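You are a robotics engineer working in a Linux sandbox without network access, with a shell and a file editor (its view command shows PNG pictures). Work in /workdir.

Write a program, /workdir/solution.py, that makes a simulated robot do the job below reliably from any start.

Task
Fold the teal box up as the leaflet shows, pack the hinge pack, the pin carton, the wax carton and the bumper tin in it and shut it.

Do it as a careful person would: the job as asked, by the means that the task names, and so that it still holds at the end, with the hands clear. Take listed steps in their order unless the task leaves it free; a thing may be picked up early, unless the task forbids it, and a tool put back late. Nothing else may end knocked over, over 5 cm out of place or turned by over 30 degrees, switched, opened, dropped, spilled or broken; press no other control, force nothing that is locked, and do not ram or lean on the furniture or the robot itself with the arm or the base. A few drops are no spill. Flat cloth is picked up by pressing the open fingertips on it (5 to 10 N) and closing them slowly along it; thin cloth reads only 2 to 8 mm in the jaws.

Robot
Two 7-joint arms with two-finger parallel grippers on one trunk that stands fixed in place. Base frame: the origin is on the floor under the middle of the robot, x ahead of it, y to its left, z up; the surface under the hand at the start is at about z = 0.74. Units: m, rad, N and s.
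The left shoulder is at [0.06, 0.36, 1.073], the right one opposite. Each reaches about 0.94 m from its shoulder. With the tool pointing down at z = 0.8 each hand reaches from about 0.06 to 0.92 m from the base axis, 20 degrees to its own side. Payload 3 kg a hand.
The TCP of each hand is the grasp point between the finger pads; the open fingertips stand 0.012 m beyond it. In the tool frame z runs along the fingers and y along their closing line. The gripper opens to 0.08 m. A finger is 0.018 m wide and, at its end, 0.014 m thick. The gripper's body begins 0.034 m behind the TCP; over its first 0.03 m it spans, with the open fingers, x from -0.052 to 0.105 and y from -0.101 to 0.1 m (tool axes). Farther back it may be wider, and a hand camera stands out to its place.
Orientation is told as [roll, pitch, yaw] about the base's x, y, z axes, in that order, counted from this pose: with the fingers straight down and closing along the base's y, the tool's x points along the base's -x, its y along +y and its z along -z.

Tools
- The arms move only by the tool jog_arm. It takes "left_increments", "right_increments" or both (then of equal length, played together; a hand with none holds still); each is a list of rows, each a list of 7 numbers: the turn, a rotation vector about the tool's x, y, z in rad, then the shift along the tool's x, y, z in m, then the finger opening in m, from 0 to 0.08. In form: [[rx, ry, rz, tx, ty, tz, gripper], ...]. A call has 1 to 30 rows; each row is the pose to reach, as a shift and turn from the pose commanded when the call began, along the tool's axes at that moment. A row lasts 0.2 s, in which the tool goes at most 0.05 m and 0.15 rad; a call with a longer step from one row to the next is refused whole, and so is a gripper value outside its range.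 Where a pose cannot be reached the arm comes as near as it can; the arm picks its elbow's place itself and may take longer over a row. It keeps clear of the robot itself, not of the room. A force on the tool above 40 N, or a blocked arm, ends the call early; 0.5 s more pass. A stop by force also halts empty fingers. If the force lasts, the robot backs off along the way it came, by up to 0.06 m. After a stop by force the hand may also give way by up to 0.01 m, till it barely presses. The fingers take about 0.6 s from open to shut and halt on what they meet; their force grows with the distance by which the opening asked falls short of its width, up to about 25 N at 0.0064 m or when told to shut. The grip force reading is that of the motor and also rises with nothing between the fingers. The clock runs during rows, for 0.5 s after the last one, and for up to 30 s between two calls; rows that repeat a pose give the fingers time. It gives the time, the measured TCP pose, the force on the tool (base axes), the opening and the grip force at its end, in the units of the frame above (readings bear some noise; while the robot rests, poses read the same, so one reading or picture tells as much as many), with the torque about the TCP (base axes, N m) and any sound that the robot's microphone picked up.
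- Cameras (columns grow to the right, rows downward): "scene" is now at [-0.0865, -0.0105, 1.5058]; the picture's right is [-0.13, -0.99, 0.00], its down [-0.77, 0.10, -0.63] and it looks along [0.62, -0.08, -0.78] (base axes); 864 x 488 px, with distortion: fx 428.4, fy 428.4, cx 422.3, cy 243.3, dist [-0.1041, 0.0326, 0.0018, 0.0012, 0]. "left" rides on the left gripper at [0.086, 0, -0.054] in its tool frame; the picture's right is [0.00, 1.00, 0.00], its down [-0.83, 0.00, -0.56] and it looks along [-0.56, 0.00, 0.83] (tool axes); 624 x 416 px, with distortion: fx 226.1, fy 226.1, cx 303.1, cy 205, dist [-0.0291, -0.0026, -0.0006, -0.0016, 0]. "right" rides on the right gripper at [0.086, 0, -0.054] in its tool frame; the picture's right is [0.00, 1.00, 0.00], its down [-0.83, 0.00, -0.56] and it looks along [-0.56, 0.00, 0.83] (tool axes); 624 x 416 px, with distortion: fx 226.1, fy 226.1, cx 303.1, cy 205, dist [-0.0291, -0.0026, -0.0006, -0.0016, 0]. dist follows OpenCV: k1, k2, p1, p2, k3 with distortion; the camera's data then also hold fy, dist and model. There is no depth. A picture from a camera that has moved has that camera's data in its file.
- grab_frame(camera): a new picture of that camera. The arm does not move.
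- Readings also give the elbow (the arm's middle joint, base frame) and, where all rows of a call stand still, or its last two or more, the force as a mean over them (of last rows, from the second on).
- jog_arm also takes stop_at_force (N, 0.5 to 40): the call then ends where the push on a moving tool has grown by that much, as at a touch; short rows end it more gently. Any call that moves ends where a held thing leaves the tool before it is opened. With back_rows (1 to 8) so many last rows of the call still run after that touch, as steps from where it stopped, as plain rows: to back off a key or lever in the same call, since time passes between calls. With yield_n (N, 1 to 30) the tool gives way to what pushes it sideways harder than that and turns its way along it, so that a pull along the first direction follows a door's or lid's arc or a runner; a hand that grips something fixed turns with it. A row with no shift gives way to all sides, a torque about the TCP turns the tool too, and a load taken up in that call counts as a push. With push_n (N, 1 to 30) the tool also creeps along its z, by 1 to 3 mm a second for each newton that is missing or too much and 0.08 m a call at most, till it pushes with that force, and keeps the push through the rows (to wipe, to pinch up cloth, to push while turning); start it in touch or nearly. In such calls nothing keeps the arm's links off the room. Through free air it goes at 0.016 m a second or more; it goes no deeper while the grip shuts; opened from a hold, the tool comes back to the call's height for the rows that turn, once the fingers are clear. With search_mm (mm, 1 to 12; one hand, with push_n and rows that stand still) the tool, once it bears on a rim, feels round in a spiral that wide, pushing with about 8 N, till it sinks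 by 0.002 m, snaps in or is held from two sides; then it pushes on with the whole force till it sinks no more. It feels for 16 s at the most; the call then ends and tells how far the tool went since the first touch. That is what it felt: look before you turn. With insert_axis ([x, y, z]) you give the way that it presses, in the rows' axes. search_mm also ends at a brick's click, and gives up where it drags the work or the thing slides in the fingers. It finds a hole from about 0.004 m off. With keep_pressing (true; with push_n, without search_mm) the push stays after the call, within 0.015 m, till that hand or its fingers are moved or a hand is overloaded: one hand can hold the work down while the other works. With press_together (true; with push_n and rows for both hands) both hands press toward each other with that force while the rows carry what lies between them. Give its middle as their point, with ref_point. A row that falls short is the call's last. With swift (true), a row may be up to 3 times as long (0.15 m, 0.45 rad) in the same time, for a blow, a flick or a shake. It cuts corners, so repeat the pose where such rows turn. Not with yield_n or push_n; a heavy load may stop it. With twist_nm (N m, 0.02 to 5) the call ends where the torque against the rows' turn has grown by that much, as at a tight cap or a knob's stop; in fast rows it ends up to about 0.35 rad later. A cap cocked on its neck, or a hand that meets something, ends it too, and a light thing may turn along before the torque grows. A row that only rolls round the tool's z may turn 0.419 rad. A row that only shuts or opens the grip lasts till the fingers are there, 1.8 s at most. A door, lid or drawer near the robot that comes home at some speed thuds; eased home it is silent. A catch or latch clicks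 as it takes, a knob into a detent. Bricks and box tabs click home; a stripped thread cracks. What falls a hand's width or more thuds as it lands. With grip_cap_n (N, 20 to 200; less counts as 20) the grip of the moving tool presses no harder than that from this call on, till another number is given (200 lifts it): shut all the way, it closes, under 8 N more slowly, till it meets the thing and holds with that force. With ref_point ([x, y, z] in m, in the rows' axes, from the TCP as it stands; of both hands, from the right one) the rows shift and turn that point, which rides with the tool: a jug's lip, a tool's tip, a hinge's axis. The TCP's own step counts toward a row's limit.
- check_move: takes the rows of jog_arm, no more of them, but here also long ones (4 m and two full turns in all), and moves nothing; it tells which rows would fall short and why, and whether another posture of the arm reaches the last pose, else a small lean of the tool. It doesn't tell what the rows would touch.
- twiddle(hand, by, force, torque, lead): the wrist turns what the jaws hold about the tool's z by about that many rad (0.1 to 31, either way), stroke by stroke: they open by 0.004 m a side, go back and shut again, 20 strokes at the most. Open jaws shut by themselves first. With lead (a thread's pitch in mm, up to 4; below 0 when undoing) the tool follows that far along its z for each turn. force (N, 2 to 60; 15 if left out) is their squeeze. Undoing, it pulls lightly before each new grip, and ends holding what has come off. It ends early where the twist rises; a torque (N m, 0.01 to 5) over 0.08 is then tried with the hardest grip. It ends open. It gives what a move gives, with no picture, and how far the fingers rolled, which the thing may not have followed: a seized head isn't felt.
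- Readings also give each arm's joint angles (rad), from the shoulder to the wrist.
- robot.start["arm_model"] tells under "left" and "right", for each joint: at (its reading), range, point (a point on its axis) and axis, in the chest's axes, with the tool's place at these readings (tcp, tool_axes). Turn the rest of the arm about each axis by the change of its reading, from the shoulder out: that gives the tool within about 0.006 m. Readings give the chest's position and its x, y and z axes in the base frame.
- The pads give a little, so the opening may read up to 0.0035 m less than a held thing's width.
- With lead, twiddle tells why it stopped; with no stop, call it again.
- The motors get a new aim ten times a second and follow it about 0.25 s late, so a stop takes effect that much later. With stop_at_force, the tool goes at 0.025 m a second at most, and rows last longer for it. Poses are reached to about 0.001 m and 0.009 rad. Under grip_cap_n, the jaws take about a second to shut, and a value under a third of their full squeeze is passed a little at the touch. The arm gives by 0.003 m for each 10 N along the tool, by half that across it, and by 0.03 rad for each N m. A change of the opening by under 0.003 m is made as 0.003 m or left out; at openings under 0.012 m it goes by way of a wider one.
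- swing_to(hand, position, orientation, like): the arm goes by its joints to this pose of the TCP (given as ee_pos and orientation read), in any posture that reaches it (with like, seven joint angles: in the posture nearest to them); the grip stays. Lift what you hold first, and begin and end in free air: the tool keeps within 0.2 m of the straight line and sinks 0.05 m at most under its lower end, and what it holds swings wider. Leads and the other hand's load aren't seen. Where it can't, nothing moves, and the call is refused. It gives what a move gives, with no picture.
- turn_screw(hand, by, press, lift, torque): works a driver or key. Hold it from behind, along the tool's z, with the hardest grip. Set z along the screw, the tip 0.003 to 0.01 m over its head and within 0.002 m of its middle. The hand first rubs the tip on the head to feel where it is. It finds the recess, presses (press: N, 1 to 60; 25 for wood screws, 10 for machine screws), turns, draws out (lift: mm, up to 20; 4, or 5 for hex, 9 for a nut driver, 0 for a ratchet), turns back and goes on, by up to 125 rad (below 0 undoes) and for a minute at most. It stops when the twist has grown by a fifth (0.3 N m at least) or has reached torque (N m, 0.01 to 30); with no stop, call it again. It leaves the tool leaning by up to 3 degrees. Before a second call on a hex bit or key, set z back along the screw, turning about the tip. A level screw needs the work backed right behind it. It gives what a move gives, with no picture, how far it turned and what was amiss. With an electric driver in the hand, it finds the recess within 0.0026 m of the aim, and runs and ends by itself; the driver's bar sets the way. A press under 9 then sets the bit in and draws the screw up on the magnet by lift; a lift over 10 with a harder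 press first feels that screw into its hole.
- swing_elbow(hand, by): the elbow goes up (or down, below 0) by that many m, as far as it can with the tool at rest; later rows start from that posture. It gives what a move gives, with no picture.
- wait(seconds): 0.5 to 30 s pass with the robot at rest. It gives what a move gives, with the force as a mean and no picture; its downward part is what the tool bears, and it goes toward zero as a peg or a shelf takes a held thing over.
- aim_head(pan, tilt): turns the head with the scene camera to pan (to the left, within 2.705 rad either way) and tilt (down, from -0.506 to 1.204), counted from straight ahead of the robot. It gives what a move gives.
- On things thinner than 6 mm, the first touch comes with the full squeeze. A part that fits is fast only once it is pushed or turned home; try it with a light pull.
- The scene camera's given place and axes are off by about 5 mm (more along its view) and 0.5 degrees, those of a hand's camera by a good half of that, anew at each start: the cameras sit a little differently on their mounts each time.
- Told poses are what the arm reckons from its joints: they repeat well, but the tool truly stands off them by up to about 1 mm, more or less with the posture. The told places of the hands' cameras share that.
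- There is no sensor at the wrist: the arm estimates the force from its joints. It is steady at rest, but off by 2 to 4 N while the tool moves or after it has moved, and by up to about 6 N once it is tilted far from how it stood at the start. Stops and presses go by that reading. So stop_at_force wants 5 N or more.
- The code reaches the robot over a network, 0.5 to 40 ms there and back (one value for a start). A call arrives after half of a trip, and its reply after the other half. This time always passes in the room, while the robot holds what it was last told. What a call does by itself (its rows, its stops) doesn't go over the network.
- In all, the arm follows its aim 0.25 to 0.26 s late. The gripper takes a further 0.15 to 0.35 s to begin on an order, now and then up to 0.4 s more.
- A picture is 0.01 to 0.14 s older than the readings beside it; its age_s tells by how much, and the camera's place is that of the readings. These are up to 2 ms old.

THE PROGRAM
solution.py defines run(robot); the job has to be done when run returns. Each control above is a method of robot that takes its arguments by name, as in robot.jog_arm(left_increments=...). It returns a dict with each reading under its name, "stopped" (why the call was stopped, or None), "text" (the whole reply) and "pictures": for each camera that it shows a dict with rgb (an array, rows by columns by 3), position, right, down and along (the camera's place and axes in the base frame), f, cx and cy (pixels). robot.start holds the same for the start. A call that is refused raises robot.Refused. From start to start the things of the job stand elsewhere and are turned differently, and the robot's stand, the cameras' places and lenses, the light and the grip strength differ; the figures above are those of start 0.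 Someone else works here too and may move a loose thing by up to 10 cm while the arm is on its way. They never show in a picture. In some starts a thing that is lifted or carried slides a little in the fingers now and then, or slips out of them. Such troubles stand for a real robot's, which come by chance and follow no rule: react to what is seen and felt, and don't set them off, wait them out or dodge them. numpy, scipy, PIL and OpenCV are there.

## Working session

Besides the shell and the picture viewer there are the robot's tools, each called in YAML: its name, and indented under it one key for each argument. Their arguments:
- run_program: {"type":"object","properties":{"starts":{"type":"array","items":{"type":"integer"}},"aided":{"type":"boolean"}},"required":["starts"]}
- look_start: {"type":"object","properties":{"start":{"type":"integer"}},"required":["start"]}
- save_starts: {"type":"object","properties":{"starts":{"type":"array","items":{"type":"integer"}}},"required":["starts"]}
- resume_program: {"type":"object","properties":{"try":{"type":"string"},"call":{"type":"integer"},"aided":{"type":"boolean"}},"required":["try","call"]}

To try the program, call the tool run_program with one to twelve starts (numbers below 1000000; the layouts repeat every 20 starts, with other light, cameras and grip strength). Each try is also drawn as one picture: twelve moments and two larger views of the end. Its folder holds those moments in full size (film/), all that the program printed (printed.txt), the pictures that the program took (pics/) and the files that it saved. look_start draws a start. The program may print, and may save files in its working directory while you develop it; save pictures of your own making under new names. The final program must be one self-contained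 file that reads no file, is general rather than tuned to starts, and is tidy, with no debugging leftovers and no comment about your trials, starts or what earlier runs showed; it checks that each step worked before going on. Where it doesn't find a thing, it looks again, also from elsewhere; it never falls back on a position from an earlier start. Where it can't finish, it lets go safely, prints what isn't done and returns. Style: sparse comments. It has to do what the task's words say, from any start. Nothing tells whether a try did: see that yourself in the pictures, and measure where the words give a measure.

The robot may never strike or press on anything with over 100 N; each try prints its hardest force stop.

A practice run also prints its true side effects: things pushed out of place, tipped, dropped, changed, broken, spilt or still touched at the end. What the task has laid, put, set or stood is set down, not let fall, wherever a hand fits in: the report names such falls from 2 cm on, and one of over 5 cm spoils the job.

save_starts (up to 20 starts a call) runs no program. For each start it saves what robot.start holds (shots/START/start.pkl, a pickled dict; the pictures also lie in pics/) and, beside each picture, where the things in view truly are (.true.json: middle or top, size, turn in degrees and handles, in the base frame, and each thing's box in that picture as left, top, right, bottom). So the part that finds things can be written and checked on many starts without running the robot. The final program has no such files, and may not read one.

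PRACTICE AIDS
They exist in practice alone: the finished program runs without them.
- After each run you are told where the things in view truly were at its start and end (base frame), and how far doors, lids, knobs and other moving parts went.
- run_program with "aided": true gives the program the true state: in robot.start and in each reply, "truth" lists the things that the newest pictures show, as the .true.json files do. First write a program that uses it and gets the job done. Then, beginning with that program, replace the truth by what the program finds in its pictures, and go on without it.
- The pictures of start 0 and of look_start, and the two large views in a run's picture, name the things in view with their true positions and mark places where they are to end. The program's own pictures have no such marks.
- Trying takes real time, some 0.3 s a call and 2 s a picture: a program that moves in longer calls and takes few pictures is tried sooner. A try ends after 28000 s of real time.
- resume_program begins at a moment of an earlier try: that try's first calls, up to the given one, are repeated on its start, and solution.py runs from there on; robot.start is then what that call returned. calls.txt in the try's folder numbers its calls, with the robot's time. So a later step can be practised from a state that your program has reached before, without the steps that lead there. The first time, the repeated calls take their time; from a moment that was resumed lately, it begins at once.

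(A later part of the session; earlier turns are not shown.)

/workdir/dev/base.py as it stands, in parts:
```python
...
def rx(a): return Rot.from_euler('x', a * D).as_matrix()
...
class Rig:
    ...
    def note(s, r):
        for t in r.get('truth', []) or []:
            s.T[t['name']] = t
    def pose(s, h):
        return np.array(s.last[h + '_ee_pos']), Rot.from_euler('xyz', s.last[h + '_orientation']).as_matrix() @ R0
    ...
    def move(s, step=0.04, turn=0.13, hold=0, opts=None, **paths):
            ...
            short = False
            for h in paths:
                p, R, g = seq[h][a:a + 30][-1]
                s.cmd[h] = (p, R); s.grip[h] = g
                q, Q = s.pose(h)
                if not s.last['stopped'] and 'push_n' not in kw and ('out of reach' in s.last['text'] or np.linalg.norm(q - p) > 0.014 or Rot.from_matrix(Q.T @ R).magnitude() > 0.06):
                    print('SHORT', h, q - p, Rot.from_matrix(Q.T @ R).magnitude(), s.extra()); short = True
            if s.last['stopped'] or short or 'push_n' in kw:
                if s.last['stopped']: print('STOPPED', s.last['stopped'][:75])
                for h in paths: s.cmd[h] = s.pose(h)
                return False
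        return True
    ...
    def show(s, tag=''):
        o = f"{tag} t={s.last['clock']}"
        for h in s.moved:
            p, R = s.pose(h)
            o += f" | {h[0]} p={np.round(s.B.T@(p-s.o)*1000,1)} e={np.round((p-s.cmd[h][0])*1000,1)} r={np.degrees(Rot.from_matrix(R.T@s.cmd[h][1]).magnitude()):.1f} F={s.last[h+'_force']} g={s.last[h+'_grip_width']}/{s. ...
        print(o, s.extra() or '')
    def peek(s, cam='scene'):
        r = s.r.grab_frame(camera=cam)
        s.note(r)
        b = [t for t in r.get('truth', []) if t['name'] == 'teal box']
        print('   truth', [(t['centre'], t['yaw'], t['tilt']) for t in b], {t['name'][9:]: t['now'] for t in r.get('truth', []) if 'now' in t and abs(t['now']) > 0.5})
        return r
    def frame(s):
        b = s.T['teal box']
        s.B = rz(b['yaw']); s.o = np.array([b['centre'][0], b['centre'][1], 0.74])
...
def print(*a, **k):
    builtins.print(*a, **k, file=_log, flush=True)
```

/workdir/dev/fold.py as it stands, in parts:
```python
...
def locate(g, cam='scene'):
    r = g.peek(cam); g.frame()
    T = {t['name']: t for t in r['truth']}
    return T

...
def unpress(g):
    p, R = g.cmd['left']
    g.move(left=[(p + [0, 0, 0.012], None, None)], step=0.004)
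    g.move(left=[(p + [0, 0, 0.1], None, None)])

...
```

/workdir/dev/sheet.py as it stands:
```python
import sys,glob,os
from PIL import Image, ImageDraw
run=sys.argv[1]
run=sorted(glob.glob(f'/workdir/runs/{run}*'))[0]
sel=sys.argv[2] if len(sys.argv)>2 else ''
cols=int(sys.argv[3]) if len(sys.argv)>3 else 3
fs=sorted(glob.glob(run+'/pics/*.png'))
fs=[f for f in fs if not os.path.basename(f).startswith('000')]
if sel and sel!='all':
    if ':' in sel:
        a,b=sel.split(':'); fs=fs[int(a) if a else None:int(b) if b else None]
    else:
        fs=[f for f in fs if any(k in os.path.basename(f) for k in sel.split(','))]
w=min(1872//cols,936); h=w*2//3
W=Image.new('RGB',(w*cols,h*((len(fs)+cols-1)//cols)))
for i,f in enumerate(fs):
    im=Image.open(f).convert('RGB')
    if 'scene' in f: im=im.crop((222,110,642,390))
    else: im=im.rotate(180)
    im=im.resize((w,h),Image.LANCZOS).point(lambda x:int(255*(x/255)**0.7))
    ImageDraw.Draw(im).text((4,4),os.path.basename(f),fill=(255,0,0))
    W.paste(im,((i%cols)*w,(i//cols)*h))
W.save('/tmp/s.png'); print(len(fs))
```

```bash
cd /workdir && sed -i "s/s.last\['stopped'\]\[:75\]/s.last['stopped'][:160]/" dev/base.py && cat >> dev/fold.py <<'EOF'

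def hold_ears(g, v=0.092):
    at = g.at
    g.move(left=[at((0, v, 0.11), L, 0.08), at((0, v, 0.06), L)])
    for gap, z in ((0.08, 0.049), (0.074, 0.046), (0.068, 0.043), (0.064, 0.038)):
        g.move(left=[at((0, v, z), L, gap)], step=0.003, hold=1); g.show('ears'); g.peek('left')

def fork(g):
    at = g.at
    def F(v, z, lean, gap=0.04):
        return at((0, v, z), rx(lean), gap, off=(0, gap / 2, 0.012))
    for w in [(-0.09, 0.066, 30), (-0.07, 0.063, 30), (-0.057, 0.057, 30), (-0.054, 0.045, 20), (-0.052, 0.036, 10)]:
        ok = g.move(right=[F(*w)], step=0.008, turn=0.06); g.show('fork'); g.peek('right')
        if not ok: return
    for gap, z in ((0.032, 0.03), (0.024, 0.025), (0.016, 0.02), (0.01, 0.015)):
        g.move(right=[at((0, -0.0885 + gap / 2, z), rx(0), gap)], step=0.003, hold=2); g.show('close'); g.peek('right')
    for z in (0.008, 0.003):
        g.move(right=[at((0, -0.083, z), I)], step=0.002); g.show('palm'); g.peek('right')
    g.move(right=[at((0, -0.083, 0.008), I, 0.03)], hold=2); g.show('open'); g.peek('right')
EOF
cat dev/base.py dev/fold.py > solution.py; cat >> solution.py <<'EOF'

def run(robot):
    g = Rig(robot); g.moved = ['right']; locate(g); at = g.at
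    g.grip['right'] = 0.04
    g.cmd['left'] = (g.cmd['left'][0] - [0, 0, 0.0057], g.cmd['left'][1])
    unpress(g); g.cmd['left'] = g.pose('left'); locate(g)
    hold_ears(g)
    fork(g)
EOF
```

```text
(no output)
```

resume_program:
  try: "023_start19"
  call: 122
  aided: true

```text
start 19: the program ran to its end; ended at 301 s after 37 calls; force stops 0; side effects: spares inner is still touched; spares right back ear is still touched; spares roll is still touched; picture: runs/028_start19/film.png
truly, at the start (base frame, m): teal box middle [0.463, -0.129, 0.741], turned 2.0 degrees; hinge pack middle [0.762, -0.076, 0.75], turned -93.0 degrees; teal box inside top [0.463, -0.127, 0.743], turned 2.0 degrees; pin carton middle [0.67, 0.16, 0.75], turned -141.0 degrees; wax carton middle [0.761, 0.145, 0.749], turned -106.0 degrees; bumper tin middle [0.653, -0.069, 0.75], turned -151.0 degrees; leaflet middle [0.504, 0.347, 0.873], turned 2.0 degrees; teal box right lid wing middle [0.565, 0.096, 0.741], turned to 0.0 degrees (shut 90.0, open 0.0); teal box right front ear middle [0.588, -0.236, 0.741], turned to -0.0 degrees (shut 90.0, open 0.0); teal box lid flap middle [0.451, 0.19, 0.741], turned to 0.0 degrees (shut 90.0, open 0.0); teal box lid middle [0.455, 0.089, 0.741], turned to 0.0 degrees (shut 90.0, open 0.0); teal box inner wall middle [0.47, -0.295, 0.741], turned to -0.0 degrees (shut 90.0, open 0.0); teal box wall top middle [0.469, -0.268, 0.741], turned to -0.0 degrees (shut 90.0, open 0.0); teal box right back ear middle [0.58, -0.013, 0.741], turned to 0.0 degrees (shut 90.0, open 0.0); teal box front wall middle [0.467, -0.24, 0.741], turned to -0.0 degrees (shut 90.0, open 0.0); teal box right side middle [0.584,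 -0.124, 0.741], turned to 0.0 degrees (shut 90.0, open 0.0)
truly, at the end (base frame, m): teal box middle [0.474, -0.205, 0.741], turned 0.0 degrees; teal box inside top [0.474, -0.203, 0.743], turned 0.0 degrees; pin carton middle [0.67, 0.16, 0.75], turned -141.0 degrees; bumper tin middle [0.653, -0.069, 0.75], turned -151.0 degrees; teal box front wall middle [0.473, -0.292, 0.766], turned to 90.1 degrees (shut 90.0, open 0.0); teal box inner wall middle [0.473, -0.28, 0.772], turned to 113.6 degrees (shut 90.0, open 0.0); teal box wall top middle [0.473, -0.289, 0.793], turned to 49.9 degrees (shut 90.0, open 0.0); teal box back wall middle [0.475, -0.094, 0.742], turned to 0.0 degrees (shut 90.0, open 0.0); teal box right front ear middle [0.541, -0.289, 0.767], turned to 89.7 degrees (shut 90.0, open 0.0); teal box left front ear middle [0.405, -0.288, 0.767], turned to 89.7 degrees (shut 90.0, open 0.0); teal box right back ear middle [0.545, -0.117, 0.767], turned to 79.4 degrees (shut 90.0, open 0.0); teal box left back ear middle [0.404, -0.116, 0.767], turned to 78.5 degrees (shut 90.0, open 0.0); teal box right side middle [0.571, -0.206, 0.766], turned to 87.7 degrees (shut 90.0, open 0.0); teal box left side middle [0.376, -0.204, 0.766], turned to 87.5 degrees (shut 90.0, open 0.0); teal box lid middle [0.475, 0.012, 0.741], turned to -0.0 degrees (shut 90.0, open 0.0); teal box right lid wing middle [0.586, 0.015, 0.742], turned to 0.0 degrees (shut 90.0, open 0.0)
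truly, parts that move: teal box right lid wing turns from 90 (shut) to 0 (open) degrees: 0 at the start, 0 to 0 on the way, 0 at the end; teal box right front ear turns from 90 (shut) to 0 (open) degrees: -0 at the start, -0 to 90.7 on the way, 89.7 at the end; teal box lid flap turns from 90 (shut) to 0 (open) degrees: 0 at the start, 0 to 0 on the way, 0 at the end; teal box lid turns from 90 (shut) to 0 (open) degrees: 0 at the start, 0 to 0 on the way, -0 at the end; teal box inner wall turns from 90 (shut) to 0 (open) degrees: -0 at the start, -0 to 125.3 on the way, 113.6 at the end; teal box wall top turns from 90 (shut) to 0 (open) degrees: -0 at the start, -0.2 to 56.4 on the way, 49.9 at the end; teal box right back ear turns from 90 (shut) to 0 (open) degrees: 0 at the start, 0 to 79.9 on the way, 79.4 at the end; teal box front wall turns from 90 (shut) to 0 (open) degrees: -0 at the start, -0 to 90.5 on the way, 90.1 at the end
```

```bash
cd /workdir && cat runs/028*/log.txt | sed 's/ front ear/FE/g; s/ back ear/BE/g'; python dev/sheet.py 028 2: 4
```

```text
   truth [([0.475, -0.204, 0.742], 0.0, 0)] {'inner wall': 48.3, 'wall top': 8.2, 'front wall': 32.9, 'rightFE': 79.9, 'leftFE': 79.9, 'leftBE': 79.5}
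   truth [([0.475, -0.204, 0.742], 0.0, 0)] {'inner wall': 48.3, 'wall top': 8.2, 'front wall': 32.9, 'rightFE': 79.9, 'leftFE': 79.9, 'leftBE': 79.5, 'rightBE': 79.4}
ears t=278.6 | l p=[-0.2 91.4 62.9] e=[-0.2 -0.6  1.9] r=0.1 F=[-0.9, 1.7, 3.2] g=0.0796/0.1 
   truth [([0.475, -0.204, 0.741], 0.0, 0)] {'inner wall': 48.3, 'wall top': 8.2, 'leftBE': 79.9, 'rightBE': 79.7, 'front wall': 32.9, 'rightFE': 79.9, 'leftFE': 79.9, 'left side': 79.2, 'right side': 78.1}
ears t=279.6 | l p=[ 0.1 91.6 60.7] e=[ 0.1 -0.4  2.7] r=0.4 F=[-0.6, 2.3, 5.8] g=0.0728/0.0 
   truth [([0.475, -0.204, 0.741], 0.0, 0)] {'inner wall': 48.3, 'wall top': 8.2, 'leftBE': 79.7, 'rightBE': 79.6, 'front wall': 32.9, 'rightFE': 79.9, 'leftFE': 79.9, 'left side': 81.0, 'right side': 80.0}
ears t=280.6 | l p=[ 0.  91.4 58.1] e=[ 0.  -0.6  3.1] r=0.1 F=[-1.1, 3.5, 8.1] g=0.0667/0.1 
   truth [([0.475, -0.204, 0.741], 0.0, 0)] {'inner wall': 48.3, 'wall top': 8.2, 'leftBE': 79.8, 'rightBE': 79.7, 'front wall': 32.9, 'rightFE': 79.9, 'leftFE': 79.9, 'left side': 82.9, 'right side': 82.2}
ears t=281.8 | l p=[ 0.  91.4 55.1] e=[ 0.  -0.6  5.1] r=0.3 F=[-1.9, 2.0, 12.1] g=0.0619/0.1 
   truth [([0.475, -0.204, 0.741], 0.0, 0)] {'inner wall': 48.3, 'wall top': 8.2, 'leftBE': 80.0, 'rightBE': 79.9, 'front wall': 32.3, 'rightFE': 79.9, 'leftFE': 79.9, 'left side': 86.4, 'right side': 85.1}
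fork t=284.0 | r p=[   0.3 -113.5   66.6] e=[ 0.3 -0.2  0.2] r=0.1 F=[1.4, -3.1, 0.2] g=0.0398/0.1 
   truth [([0.475, -0.204, 0.741], 0.0, 0)] {'wall top': 13.8, 'inner wall': 73.5, 'front wall': 61.6, 'leftBE': 79.9, 'rightBE': 79.8, 'rightFE': 85.4, 'leftFE': 86.0, 'left side': 86.4}
fork t=285.1 | r p=[  0.6 -93.5  63.8] e=[ 0.6 -0.2  0.4] r=0.1 F=[1.3, -2.8, 0.9] g=0.0398/0.1 
   truth [([0.475, -0.204, 0.741], 0.0, 0)] {'wall top': 14.5, 'inner wall': 75.1, 'front wall': 78.2, 'leftBE': 79.9, 'rightBE': 79.8, 'rightFE': 87.9, 'leftFE': 88.2, 'left side': 86.4}
fork t=286.1 | r p=[  0.8 -80.2  57.9] e=[0.8 0.1 0.5] r=0.1 F=[1.2, -3.5, 1.5] g=0.0398/0.0 
   truth [([0.475, -0.204, 0.741], 0.0, 0)] {'wall top': 15.0, 'inner wall': 76.1, 'front wall': 90.5, 'rightFE': 90.6, 'leftBE': 79.9, 'rightBE': 79.8, 'leftFE': 90.0, 'right side': 85.2, 'left side': 86.5}
fork t=287.3 | r p=[  0.4 -76.8  50.2] e=[0.4 0.1 0.8] r=0.2 F=[1.5, -2.1, 4.2] g=0.04/0.7 
   truth [([0.475, -0.204, 0.741], 0.0, 0)] {'wall top': 18.1, 'inner wall': 93.9, 'front wall': 90.5, 'rightFE': 90.7, 'leftFE': 90.0, 'leftBE': 79.8, 'rightBE': 79.7, 'right side': 85.3, 'left side': 86.5}
fork t=289.3 | r p=[  0.7 -72.8  44.7] e=[0.7 1.  0.4] r=0.3 F=[-1.1, -1.0, 3.7] g=0.04/0.5 
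   truth [([0.475, -0.204, 0.741], 0.0, 0)] {'inner wall': 105.8, 'wall top': 17.5, 'front wall': 90.2, 'rightFE': 90.2, 'leftFE': 89.7, 'leftBE': 79.5, 'rightBE': 79.5, 'right side': 85.2, 'left side': 86.4}
close t=290.7 | r p=[  0.6 -72.2  42.8] e=[0.6 0.3 0.8] r=0.2 F=[0.6, -1.2, 3.8] g=0.0322/1.3 
   truth [([0.475, -0.204, 0.741], 0.0, 0)] {'inner wall': 116.9, 'wall top': 17.2, 'front wall': 90.4, 'rightFE': 90.6, 'leftFE': 89.9, 'leftBE': 79.5, 'rightBE': 79.4, 'right side': 85.3, 'left side': 86.5}
STOPPED stopped in row 5 (right hand): the held thing left the tool; the commanded pose is now the measured one
close t=292.6 | r p=[  0.3 -77.1  40.5] e=[0. 0. 0.] r=0.0 F=[1.1, -0.1, 1.3] g=0.0242/1.5 
   truth [([0.475, -0.205, 0.741], 0.0, 0)] {'inner wall': 125.3, 'wall top': 21.2, 'front wall': 89.9, 'rightFE': 89.6, 'leftFE': 89.6, 'rightBE': 79.4, 'leftBE': 79.6, 'right side': 86.8, 'left side': 86.6}
close t=294.4 | r p=[  1.3 -79.8  36.2] e=[1.3 0.7 4.2] r=0.2 F=[0.0, 0.9, 11.5] g=0.0172/5.6 
   truth [([0.475, -0.204, 0.741], 0.0, 0)] {'inner wall': 125.0, 'front wall': 90.5, 'wall top': 36.7, 'rightFE': 89.9, 'leftFE': 89.9, 'rightBE': 79.5, 'leftBE': 79.6, 'right side': 87.3, 'left side': 87.1}
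close t=296.5 | r p=[  1.5 -83.3  29.8] e=[1.5 0.2 2.8] r=0.5 F=[1.1, -1.4, 9.0] g=0.0107/7.2 
   truth [([0.475, -0.205, 0.741], 0.0, 0)] {'inner wall': 121.3, 'front wall': 90.5, 'wall top': 54.7, 'rightFE': 90.0, 'leftFE': 90.0, 'leftBE': 79.2, 'rightBE': 79.2, 'right side': 87.6, 'left side': 87.6}
STOPPED stopped in row 1 (right hand): the held thing left the tool; the commanded pose is now the measured one
palm t=297.6 | r p=[  1.2 -83.5  28.8] e=[0. 0. 0.] r=0.0 F=[1.1, -1.2, -0.1] g=0.0137/2.4 
   truth [([0.474, -0.206, 0.742], 0.0, 0)] {'inner wall': 119.5, 'front wall': 90.2, 'wall top': 52.4, 'rightFE': 89.8, 'leftFE': 89.8, 'leftBE': 78.4, 'rightBE': 79.1, 'right side': 87.7, 'left side': 87.7}
palm t=299.6 | r p=[  1.6 -84.1  21.2] e=[ 1.6 -1.1  6.2] r=0.5 F=[0.6, -4.0, 16.5] g=0.0111/5.5 
   truth [([0.474, -0.206, 0.741], 0.0, 0)] {'front wall': 90.5, 'inner wall': 120.2, 'wall top': 56.4, 'rightFE': 90.0, 'leftFE': 90.0, 'rightBE': 79.1, 'leftBE': 78.5, 'right side': 87.8, 'left side': 87.8}
open t=300.8 | r p=[  0.5 -83.3  21.5] e=[ 0.5 -0.3  1.5] r=0.3 F=[1.9, -1.0, 4.6] g=0.0302/0.3 
   truth [([0.474, -0.205, 0.741], 0.0, 0)] {'front wall': 90.1, 'inner wall': 113.6, 'wall top': 49.9, 'rightFE': 89.7, 'leftFE': 89.7, 'rightBE': 79.4, 'leftBE': 78.5, 'right side': 87.7, 'left side': 87.5}
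16
```

```bash
cd /workdir && python dev/sheet.py 028 left 2; tail -42 runs/028*/calls.txt | head -18 | tr '\n' ';'
```

```text
4
118 267.2 s grab_frame;119 270.0 s jog_arm;120 270.9 s jog_arm;121 271.0 s grab_frame;122 273.1 s jog_arm;123 273.1 s grab_frame;124 274.3 s jog_arm;125 275.5 s jog_arm;126 275.5 s grab_frame;127 277.1 s jog_arm;128 278.6 s jog_arm;129 278.6 s grab_frame;130 279.6 s jog_arm;131 279.6 s grab_frame;132 280.6 s jog_arm;133 280.6 s grab_frame;134 281.8 s jog_arm;135 281.8 s grab_frame;
```

View /tmp/s.png

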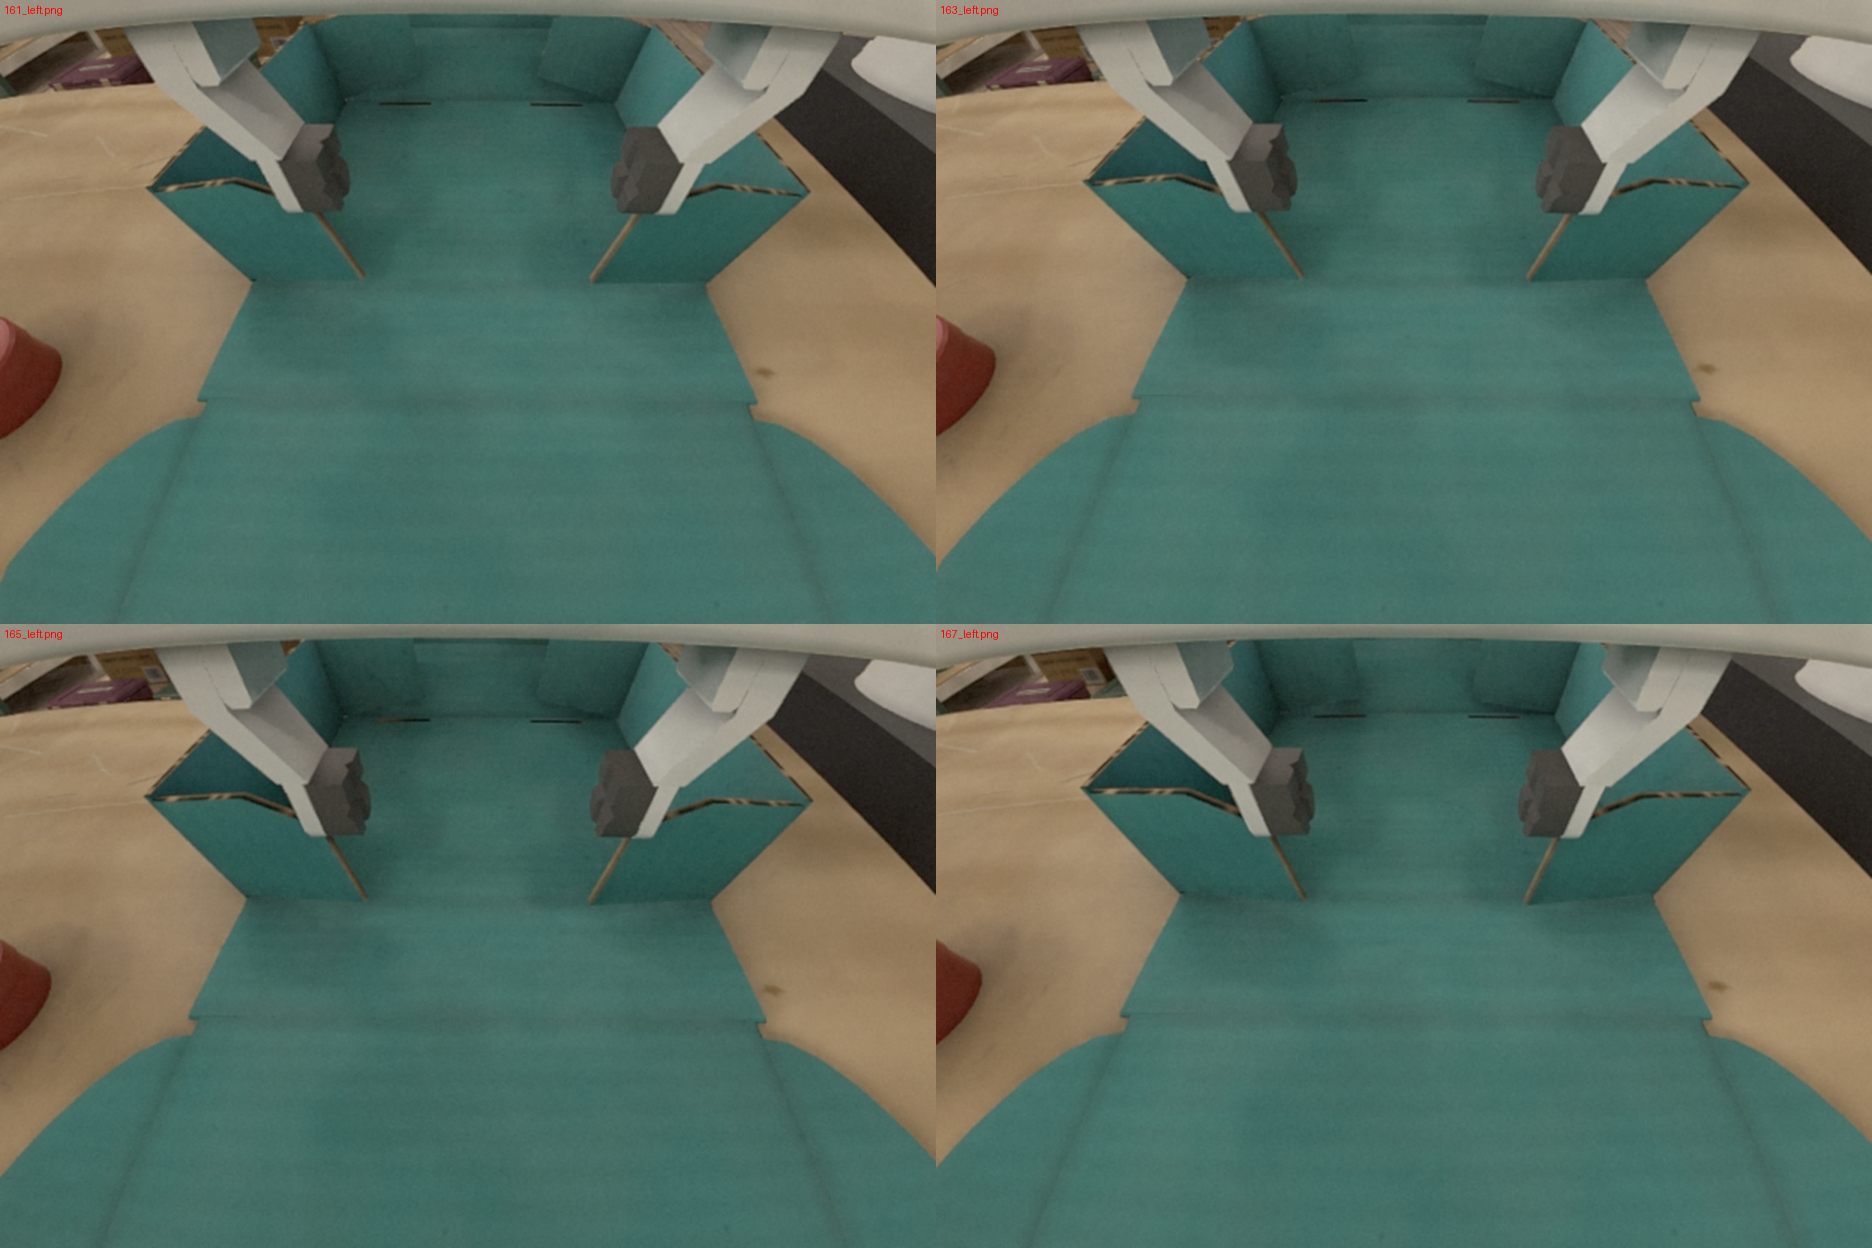

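```bash
cd /workdir && cat dev/base.py dev/fold.py > solution.py; cat >> solution.py <<'EOF'

def run(robot):
    g = Rig(robot); g.moved = ['right']; g.peek('left'); g.frame(); at = g.at
    g.grip['right'] = 0.04; g.grip['left'] = 0.064
    g.cmd['left'] = (g.cmd['left'][0] - [0, -0.0006, 0.0051], g.cmd['left'][1])
    for gap, z in ((0.058, 0.036), (0.052, 0.035), (0.046, 0.034)):
        g.move(left=[at((0, 0.092, z), L, gap)], step=0.003, hold=1); g.show('ears'); g.peek('left')
    fork(g)
EOF
```

```text
(no output)
```

resume_program:
  try: "028_start19"
  call: 135
  aided: true

```text
start 19: the program ran to its end; ended at 303 s after 31 calls; force stops 0; side effects: spares inner is still touched; picture: runs/029_start19/film.png
truly, at the start (base frame, m): teal box middle [0.463, -0.129, 0.741], turned 2.0 degrees; hinge pack middle [0.762, -0.076, 0.75], turned -93.0 degrees; teal box inside top [0.463, -0.127, 0.743], turned 2.0 degrees; pin carton middle [0.67, 0.16, 0.75], turned -141.0 degrees; wax carton middle [0.761, 0.145, 0.749], turned -106.0 degrees; bumper tin middle [0.653, -0.069, 0.75], turned -151.0 degrees; leaflet middle [0.504, 0.347, 0.873], turned 2.0 degrees; teal box right lid wing middle [0.565, 0.096, 0.741], turned to 0.0 degrees (shut 90.0, open 0.0); teal box right front ear middle [0.588, -0.236, 0.741], turned to -0.0 degrees (shut 90.0, open 0.0); teal box lid flap middle [0.451, 0.19, 0.741], turned to 0.0 degrees (shut 90.0, open 0.0); teal box lid middle [0.455, 0.089, 0.741], turned to 0.0 degrees (shut 90.0, open 0.0); teal box inner wall middle [0.47, -0.295, 0.741], turned to -0.0 degrees (shut 90.0, open 0.0); teal box wall top middle [0.469, -0.268, 0.741], turned to -0.0 degrees (shut 90.0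, open 0.0); teal box right back ear middle [0.58, -0.013, 0.741], turned to 0.0 degrees (shut 90.0, open 0.0); teal box front wall middle [0.467, -0.24, 0.741], turned to -0.0 degrees (shut 90.0, open 0.0); teal box right side middle [0.584, -0.124, 0.741], turned to 0.0 degrees (shut 90.0, open 0.0)
truly, at the end (base frame, m): teal box middle [0.475, -0.087, 0.742], turned 1.0 degrees; teal box inside top [0.475, -0.085, 0.743], turned 1.0 degrees; pin carton middle [0.67, 0.16, 0.75], turned -141.0 degrees; bumper tin middle [0.653, -0.069, 0.75], turned -151.0 degrees; teal box inner wall middle [0.476, -0.237, 0.773], turned to 51.1 degrees (shut 90.0, open 0.0); teal box wall top middle [0.476, -0.225, 0.75], turned to 8.3 degrees (shut 90.0, open 0.0); teal box front wall middle [0.476, -0.198, 0.745], turned to 8.7 degrees (shut 90.0, open 0.0); teal box left front ear middle [0.404, -0.176, 0.77], turned to 79.5 degrees (shut 90.0, open 0.0); teal box right front ear middle [0.548, -0.174, 0.771], turned to 79.5 degrees (shut 90.0, open 0.0); teal box left side middle [0.375, -0.088, 0.766], turned to 80.9 degrees (shut 90.0, open 0.0); teal box right side middle [0.576, -0.086, 0.766], turned to 79.9 degrees (shut 90.0, open 0.0); teal box left back ear middle [0.401, 0.001, 0.77], turned to 79.2 degrees (shut 90.0, open 0.0); teal box right back ear middle [0.548, 0.002, 0.771], turned to 79.1 degrees (shut 90.0, open 0.0); teal box back wall middle [0.474, 0.025, 0.742], turned to -0.4 degrees (shut 90.0, open 0.0); teal box lid middle [0.473, 0.131, 0.742], turned to 0.1 degrees (shut 90.0, open 0.0); teal box left lid wing middle [0.362, 0.133, 0.742], turned to 0.1 degrees (shut 90.0, open 0.0)
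truly, parts that move: teal box right lid wing turns from 90 (shut) to 0 (open) degrees: 0 at the start, 0 to 0 on the way, 0 at the end; teal box right front ear turns from 90 (shut) to 0 (open) degrees: -0 at the start, -0 to 83.1 on the way, 79.5 at the end; teal box lid flap turns from 90 (shut) to 0 (open) degrees: 0 at the start, 0 to 0 on the way, 0 at the end; teal box lid turns from 90 (shut) to 0 (open) degrees: 0 at the start, 0 to 0.1 on the way, 0.1 at the end; teal box inner wall turns from 90 (shut) to 0 (open) degrees: -0 at the start, -0 to 52.2 on the way, 51.1 at the end; teal box wall top turns from 90 (shut) to 0 (open) degrees: -0 at the start, -0 to 8.9 on the way, 8.3 at the end; teal box right back ear turns from 90 (shut) to 0 (open) degrees: 0 at the start, 0 to 79.9 on the way, 79.1 at the end; teal box front wall turns from 90 (shut) to 0 (open) degrees: -0 at the start, -0 to 35.1 on the way, 8.7 at the end
```

```bash
cd /workdir && cat runs/029*/log.txt | sed 's/ front ear/FE/g; s/ back ear/BE/g'; python dev/sheet.py 029 2: 4
```

```text
   truth [([0.475, -0.204, 0.741], 0.0, 0)] {'inner wall': 48.3, 'wall top': 8.2, 'leftBE': 80.0, 'rightBE': 79.9, 'front wall': 32.3, 'rightFE': 79.9, 'leftFE': 79.9, 'left side': 86.4, 'right side': 85.1}
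ears t=282.8 | l p=[ 0.  91.5 52.3] e=[ 0.  -0.5  4.3] r=0.1 F=[-0.1, 2.2, 9.3] g=0.0567/0.0 
   truth [([0.475, -0.204, 0.741], 0.0, 0)] {'inner wall': 48.6, 'wall top': 8.2, 'leftBE': 80.0, 'rightBE': 79.9, 'front wall': 30.9, 'rightFE': 83.1, 'leftFE': 84.0, 'left side': 89.2, 'right side': 88.7}
ears t=283.8 | l p=[-0.5 92.3 46.1] e=[-0.5  0.3 -0.9] r=0.6 F=[1.0, -0.1, -0.2] g=0.0517/0.2 
   truth [([0.475, -0.204, 0.742], 0.0, 0)] {'inner wall': 48.5, 'wall top': 8.2, 'leftBE': 79.6, 'rightBE': 79.5, 'front wall': 30.9, 'rightFE': 79.9, 'leftFE': 79.9, 'left side': 81.1, 'right side': 80.1}
ears t=285.3 | l p=[-0.5 92.3 46.1] e=[-0.5  0.3  0.1] r=0.6 F=[1.1, -0.1, -0.2] g=0.0458/0.1 
   truth [([0.475, -0.204, 0.742], 0.0, 0)] {'inner wall': 48.5, 'wall top': 8.2, 'leftBE': 79.6, 'rightBE': 79.5, 'front wall': 30.9, 'rightFE': 79.9, 'leftFE': 79.9, 'left side': 81.1, 'right side': 80.1}
fork t=287.5 | r p=[   0.4 -113.9   65.8] e=[ 0.4 -0.6 -0.6] r=0.1 F=[0.4, -2.8, -1.1] g=0.0398/0.0 
   truth [([0.475, -0.152, 0.742], 0.0, 0)] {'inner wall': 51.3, 'wall top': 8.8, 'front wall': 34.9, 'leftBE': 79.4, 'rightBE': 79.3, 'left side': 80.9, 'right side': 80.0, 'rightFE': 79.7, 'leftFE': 79.7}
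fork t=288.7 | r p=[  0.  -93.2  63.4] e=[0.  0.1 0. ] r=0.1 F=[0.3, -2.5, -0.3] g=0.0398/0.0 
   truth [([0.475, -0.132, 0.741], 0.0, 0)] {'inner wall': 51.8, 'wall top': 8.9, 'front wall': 35.1, 'leftBE': 79.3, 'rightBE': 79.2, 'left side': 80.9, 'right side': 80.0, 'leftFE': 79.7, 'rightFE': 79.7}
fork t=289.7 | r p=[  0.9 -80.9  57.4] e=[ 0.9 -0.6  0. ] r=0.1 F=[0.8, -2.7, -0.3] g=0.0398/0.0 
   truth [([0.476, -0.118, 0.742], 0.0, 0)] {'inner wall': 51.9, 'wall top': 8.9, 'front wall': 34.8, 'left side': 80.9, 'right side': 79.9, 'rightFE': 79.7, 'leftFE': 79.7, 'leftBE': 79.3, 'rightBE': 79.2}
fork t=290.9 | r p=[  0.5 -77.5  49.2] e=[ 0.5 -0.6 -0.2] r=0.1 F=[0.7, -1.9, 0.0] g=0.0399/0.1 
   truth [([0.475, -0.11, 0.742], 0.0, 0)] {'inner wall': 48.3, 'wall top': 8.2, 'front wall': 33.0, 'left side': 80.9, 'right side': 79.9, 'rightFE': 79.6, 'leftFE': 79.6, 'leftBE': 79.3, 'rightBE': 79.2}
fork t=292.8 | r p=[  0.7 -73.9  44. ] e=[ 0.7 -0.1 -0.3] r=0.2 F=[0.9, -2.0, 1.6] g=0.0399/0.0 
   truth [([0.475, -0.102, 0.741], 0.0, 0)] {'inner wall': 48.4, 'wall top': 8.2, 'front wall': 33.0, 'left side': 80.9, 'right side': 79.9, 'leftFE': 79.6, 'rightFE': 79.6, 'leftBE': 79.3, 'rightBE': 79.2}
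close t=294.5 | r p=[  0.7 -73.   42.8] e=[ 0.7 -0.5  0.8] r=0.2 F=[1.3, -1.1, -0.2] g=0.0319/0.0 
   truth [([0.475, -0.098, 0.742], 0.0, 0)] {'inner wall': 48.6, 'wall top': 8.2, 'front wall': 30.3, 'left side': 80.9, 'right side': 79.9, 'leftFE': 79.6, 'rightFE': 79.6, 'leftBE': 79.3, 'rightBE': 79.2}
close t=296.1 | r p=[  0.7 -76.5  37. ] e=[ 0.7 -0.   0. ] r=0.3 F=[1.0, -1.0, 0.8] g=0.0238/0.0 
   truth [([0.475, -0.095, 0.742], 0.0, 0)] {'inner wall': 52.2, 'wall top': 8.2, 'front wall': 23.4, 'leftFE': 79.6, 'left side': 80.9, 'rightFE': 79.6, 'right side': 79.9, 'leftBE': 79.3, 'rightBE': 79.2}
close t=297.7 | r p=[  0.2 -80.7  32.4] e=[ 0.2 -0.2  0.4] r=0.3 F=[1.2, -1.3, 0.7] g=0.0159/0.0 
   truth [([0.475, -0.094, 0.742], 0.0, 0)] {'inner wall': 50.3, 'wall top': 8.2, 'front wall': 19.1, 'leftFE': 79.6, 'left side': 80.9, 'rightFE': 79.6, 'right side': 79.9, 'leftBE': 79.3, 'rightBE': 79.2}
close t=299.1 | r p=[  0.5 -83.8  27.5] e=[ 0.5 -0.3  0.5] r=0.3 F=[0.8, -1.1, 0.9] g=0.0097/0.1 
   truth [([0.475, -0.092, 0.742], 0.0, 0)] {'inner wall': 50.3, 'wall top': 8.1, 'front wall': 14.8, 'leftFE': 79.6, 'rightFE': 79.6, 'left side': 80.9, 'right side': 79.9, 'leftBE': 79.3, 'rightBE': 79.2}
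palm t=300.5 | r p=[  0.4 -83.7  20.6] e=[ 0.4 -0.7  0.6] r=0.3 F=[1.1, -0.7, 1.4] g=0.0097/0.0 
   truth [([0.475, -0.09, 0.742], 0.0, 0)] {'inner wall': 50.0, 'wall top': 7.9, 'front wall': 9.3, 'leftFE': 79.6, 'rightFE': 79.6, 'left side': 80.9, 'right side': 79.9, 'leftBE': 79.2, 'rightBE': 79.2}
palm t=301.7 | r p=[  0.3 -82.9  15.2] e=[0.3 0.1 0.2] r=0.3 F=[-0.7, -1.5, 1.5] g=0.0097/0.0 
   truth [([0.475, -0.09, 0.742], 0.0, 0)] {'inner wall': 49.3, 'wall top': 7.7, 'front wall': 5.4, 'leftFE': 79.6, 'rightFE': 79.6, 'left side': 80.9, 'right side': 79.9, 'leftBE': 79.2, 'rightBE': 79.2}
open t=302.9 | r p=[  0.3 -83.4  20.3] e=[ 0.3 -0.4  0.3] r=0.4 F=[0.4, -1.8, 0.8] g=0.0296/0.0 
   truth [([0.475, -0.087, 0.742], 1.0, 0)] {'inner wall': 51.1, 'wall top': 8.3, 'front wall': 8.7, 'leftFE': 79.5, 'rightFE': 79.5, 'left side': 80.9, 'right side': 79.9, 'leftBE': 79.2, 'rightBE': 79.1}
15
```

```bash
cd /workdir && cat >> dev/base.py <<'EOF'
def angles(g, cam, keys):
    r = g.r.grab_frame(camera=cam); g.note(r)
    T = {t['name'][9:]: t for t in r.get('truth', [])}
    b = g.T['teal box']
    print('      ', b['centre'], b['yaw'], b['tilt'], {k: T[k]['now'] for k in keys if k in T})
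FW = ['front wall', 'wall top', 'inner wall', 'left side', 'right side', 'left front ear']
EOF
cat dev/base.py dev/fold.py > solution.py; cat >> solution.py <<'EOF'

def run(robot):
    g = Rig(robot); g.moved = ['right']; g.peek('right'); g.frame(); at = g.at
    g.grip['right'] = 0.016
    def G(z, dv=0, gap=None):
        return at((0, -0.0805 + dv, z), I, gap)
    g.move(right=[G(0.027)], step=0.004); g.show('set')
    for z in (0.02, 0.012, 0.008, 0.006, 0.004, 0.003, 0.003, 0.003):
        g.move(right=[G(z), G(z, -0.007), G(z), G(z, -0.007), G(z)], step=0.003); g.show('wiggle'); angles(g, 'right', FW)
    g.move(right=[G(0.004, -0.002, 0.012)], hold=3); g.show('gap'); angles(g, 'right', FW)
    g.move(right=[G(0.004, -0.0025, 0)], hold=3); g.show('gap'); angles(g, 'right', FW)
    g.move(right=[G(0.01, 0, 0.03)], hold=3); g.show('open'); angles(g, 'right', FW)
EOF
```

```text
(no output)
```

resume_program:
  try: "026_start19"
  call: 155
  aided: true

```text
start 19: the program ran to its end; ended at 342 s after 24 calls; force stops 0; side effects: spares front is still touched; spares inner is still touched; spares roll is still touched; picture: runs/030_start19/film.png
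truly, at the start (base frame, m): teal box middle [0.463, -0.129, 0.741], turned 2.0 degrees; hinge pack middle [0.762, -0.076, 0.75], turned -93.0 degrees; teal box inside top [0.463, -0.127, 0.743], turned 2.0 degrees; pin carton middle [0.67, 0.16, 0.75], turned -141.0 degrees; wax carton middle [0.761, 0.145, 0.749], turned -106.0 degrees; bumper tin middle [0.653, -0.069, 0.75], turned -151.0 degrees; leaflet middle [0.504, 0.347, 0.873], turned 2.0 degrees; teal box right lid wing middle [0.565, 0.096, 0.741], turned to 0.0 degrees (shut 90.0, open 0.0); teal box right front ear middle [0.588, -0.236, 0.741], turned to -0.0 degrees (shut 90.0, open 0.0); teal box lid flap middle [0.451, 0.19, 0.741], turned to 0.0 degrees (shut 90.0, open 0.0); teal box lid middle [0.455, 0.089, 0.741], turned to 0.0 degrees (shut 90.0, open 0.0); teal box inner wall middle [0.47, -0.295, 0.741], turned to -0.0 degrees (shut 90.0, open 0.0); teal box wall top middle [0.469, -0.268, 0.741], turned to -0.0 degrees (shut 90.0, open 0.0); teal box right back ear middle [0.58, -0.013, 0.741], turned to 0.0 degrees (shut 90.0, open 0.0); teal box front wall middle [0.467, -0.24, 0.741], turned to -0.0 degrees (shut 90.0, open 0.0); teal box right side middle [0.584, -0.124, 0.741], turned to 0.0 degrees (shut 90.0, open 0.0)
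truly, at the end (base frame, m): teal box middle [0.473, -0.215, 0.742], turned 0.0 degrees; hinge pack middle [0.762, -0.076, 0.75], turned -93.0 degrees; teal box inside top [0.473, -0.213, 0.743], turned 0.0 degrees; wax carton middle [0.761, 0.145, 0.749], turned -106.0 degrees; bumper tin middle [0.653, -0.069, 0.75], turned -151.0 degrees; teal box inner wall middle [0.473, -0.286, 0.775], turned to 108.2 degrees (shut 90.0, open 0.0); teal box front wall middle [0.473, -0.302, 0.766], turned to 88.4 degrees (shut 90.0, open 0.0); teal box lid middle [0.473, 0.002, 0.741], turned to 0.2 degrees (shut 90.0, open 0.0); teal box wall top middle [0.473, -0.301, 0.793], turned to 43.1 degrees (shut 90.0, open 0.0); teal box left front ear middle [0.404, -0.299, 0.767], turned to 89.4 degrees (shut 90.0, open 0.0); teal box back wall middle [0.473, -0.104, 0.742], turned to -0.2 degrees (shut 90.0, open 0.0); teal box right lid wing middle [0.584, 0.005, 0.742], turned to 0.1 degrees (shut 90.0, open 0.0); teal box left lid wing middle [0.362, 0.005, 0.742], turned to 0.1 degrees (shut 90.0, open 0.0); teal box lid flap middle [0.473, 0.104, 0.742], turned to 0.4 degrees (shut 90.0, open 0.0); teal box right side middle [0.57, -0.215, 0.766], turned to 87.4 degrees (shut 90.0, open 0.0); teal box left side middle [0.375, -0.215, 0.766], turned to 87.4 degrees (shut 90.0, open 0.0)
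truly, parts that move: teal box right lid wing turns from 90 (shut) to 0 (open) degrees: 0 at the start, 0 to 0.1 on the way, 0.1 at the end; teal box right front ear turns from 90 (shut) to 0 (open) degrees: -0 at the start, -0 to -0 on the way, -0 at the end; teal box lid flap turns from 90 (shut) to 0 (open) degrees: 0 at the start, 0 to 0.4 on the way, 0.4 at the end; teal box lid turns from 90 (shut) to 0 (open) degrees: 0 at the start, 0 to 0.5 on the way, 0.2 at the end; teal box inner wall turns from 90 (shut) to 0 (open) degrees: -0 at the start, -0 to 126.7 on the way, 108.2 at the end; teal box wall top turns from 90 (shut) to 0 (open) degrees: -0 at the start, -0 to 58 on the way, 43.1 at the end; teal box right back ear turns from 90 (shut) to 0 (open) degrees: 0 at the start, 0 to 79.4 on the way, 79 at the end; teal box front wall turns from 90 (shut) to 0 (open) degrees: -0 at the start, -0 to 90.6 on the way, 88.4 at the end
```

```bash
cd /workdir && cat runs/030*/log.txt | sed 's/ front ear/FE/g; s/ back ear/BE/g'
```

```text
   truth [([0.474, -0.209, 0.742], 0.0, 0)] {'inner wall': 125.5, 'front wall': 90.4, 'wall top': 30.4, 'leftFE': 89.9, 'rightBE': 79.3, 'right side': 86.8}
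set t=310.6 | r p=[  0.1 -81.   39.4] e=[ 0.1 -0.5  0.4] r=0.3 F=[0.9, -1.3, 0.0] g=0.0175/8.2 
wiggle t=314.2 | r p=[  0.8 -81.4  33.3] e=[ 0.8 -0.9  1.3] r=0.2 F=[0.5, -3.6, 3.5] g=0.0166/5.1 
       [0.473, -0.211, 0.741] 0.0 0 {'front wall': 90.5, 'wall top': 41.1, 'inner wall': 123.1, 'right side': 87.2, 'leftFE': 89.9}
STOPPED stopped in row 15 (right hand): the held thing left the tool; the commanded pose is now the measured one
wiggle t=317.6 | r p=[  0.1 -87.   24.3] e=[0. 0. 0.] r=0.0 F=[-0.2, 0.0, 0.3] g=0.017/2.2 
       [0.472, -0.216, 0.742] 0.0 0 {'front wall': 90.3, 'wall top': 46.7, 'inner wall': 121.1, 'left side': 87.5, 'right side': 87.5}
wiggle t=321.2 | r p=[  0.4 -80.7  21.5] e=[ 0.4 -0.2  1.5] r=0.1 F=[-0.2, -2.4, 1.6] g=0.0169/3.0 
       [0.473, -0.21, 0.741] 0.0 0 {'front wall': 90.4, 'wall top': 47.2, 'inner wall': 121.5, 'left side': 87.5, 'right side': 87.5}
wiggle t=324.4 | r p=[  0.8 -81.7  21.6] e=[ 0.8 -1.2  3.6] r=0.3 F=[-1.7, -4.1, 9.7] g=0.0169/3.5 
       [0.473, -0.211, 0.742] 0.0 0 {'front wall': 90.4, 'wall top': 47.9, 'inner wall': 121.0, 'left side': 87.6, 'right side': 87.5}
wiggle t=327.6 | r p=[  1.1 -82.1  21.4] e=[ 1.1 -1.6  5.4] r=0.4 F=[-0.9, -6.3, 15.1] g=0.0172/3.7 
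       [0.474, -0.211, 0.741] 0.0 0 {'front wall': 90.5, 'wall top': 49.1, 'inner wall': 119.5, 'left side': 87.5, 'right side': 87.5}
wiggle t=330.8 | r p=[  1.4 -82.4  21.2] e=[ 1.4 -1.9  6.2] r=0.5 F=[-1.2, -6.7, 18.2] g=0.0173/5.1 
       [0.474, -0.212, 0.742] 0.0 0 {'front wall': 90.5, 'wall top': 50.8, 'inner wall': 117.8, 'left side': 87.6, 'right side': 87.6}
wiggle t=334.0 | r p=[  1.5 -82.7  21.1] e=[ 1.5 -2.2  6.1] r=0.5 F=[-1.4, -5.9, 18.3] g=0.0173/4.6 
       [0.474, -0.212, 0.742] 0.0 0 {'front wall': 90.5, 'wall top': 51.8, 'inner wall': 116.9, 'left side': 87.6, 'right side': 87.6}
wiggle t=337.2 | r p=[  1.5 -82.7  21. ] e=[ 1.5 -2.2  6. ] r=0.5 F=[-1.4, -6.3, 18.1] g=0.0174/5.1 
       [0.474, -0.212, 0.742] 0.0 0 {'front wall': 90.5, 'wall top': 52.6, 'inner wall': 116.0, 'left side': 87.6, 'right side': 87.6}
gap t=338.6 | r p=[  1.4 -83.7  21.1] e=[ 1.4 -1.2  5.1] r=0.5 F=[-1.2, -4.3, 15.7] g=0.013/6.5 
       [0.474, -0.211, 0.742] 0.0 0 {'front wall': 90.4, 'wall top': 53.7, 'inner wall': 120.3, 'left side': 87.7, 'right side': 87.7}
gap t=340.1 | r p=[  1.3 -83.9  20.8] e=[ 1.3 -0.9  4.8] r=0.5 F=[-1.9, -3.8, 13.8] g=0.0088/37.4 
       [0.474, -0.209, 0.742] 0.0 0 {'front wall': 90.6, 'wall top': 58.0, 'inner wall': 121.4, 'right side': 87.9}
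open t=341.5 | r p=[  0.2 -80.   22. ] e=[0.2 0.5 0. ] r=0.2 F=[-0.2, -1.1, -0.8] g=0.0303/1.6 
       [0.473, -0.215, 0.742] 0.0 0 {'front wall': 88.4, 'wall top': 43.1, 'inner wall': 108.2, 'left side': 87.4, 'right side': 87.4, 'leftFE': 89.4}
```

```bash
cd /workdir && tail -7 runs/030*/calls.txt | tr '\n' ';'; cat dev/base.py dev/fold.py > solution.py; cat >> solution.py <<'EOF'

def run(robot):
    g = Rig(robot); g.moved = ['right']; g.peek('right'); g.frame(); at = g.at
    g.grip['right'] = 0.0
    unpress(g)
    for s in (-1, 1):
        R = rx(-20) @ L
        P = lambda u, z: at((s * (u + 0.014), 0.07, z), R, 0)
        g.move(left=[P(0.115, 0.11), P(0.115, 0.035), P(0.102, 0.035)])
        for u in (0.097, 0.094):
            g.move(left=[P(u, 0.035)], step=0.002); g.show('side'); angles(g, 'right', FW)
        g.move(left=[P(0.115, 0.035), P(0.115, 0.11)]); angles(g, 'right', FW)
    def G(z, dv=0, gap=None):
        return at((0, -0.083 + dv, z), I, gap)
    g.move(right=[G(0.004, 0, 0.013)], hold=3); g.show('gap'); angles(g, 'right', FW)
    for z in (0.001, -0.002):
        g.move(right=[G(z)], step=0.002, hold=3); g.show('press'); angles(g, 'right', FW)
    g.move(right=[G(-0.002, 0, 0)], hold=3); g.show('shut'); angles(g, 'right', FW)
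    g.move(right=[G(0.01, 0, 0.03)], hold=3); g.show('open'); angles(g, 'right', FW)
EOF
```

```text
173 337.2 s grab_frame;174 338.6 s jog_arm;175 338.6 s grab_frame;176 340.1 s jog_arm;177 340.2 s grab_frame;178 341.5 s jog_arm;179 341.6 s grab_frame;
```

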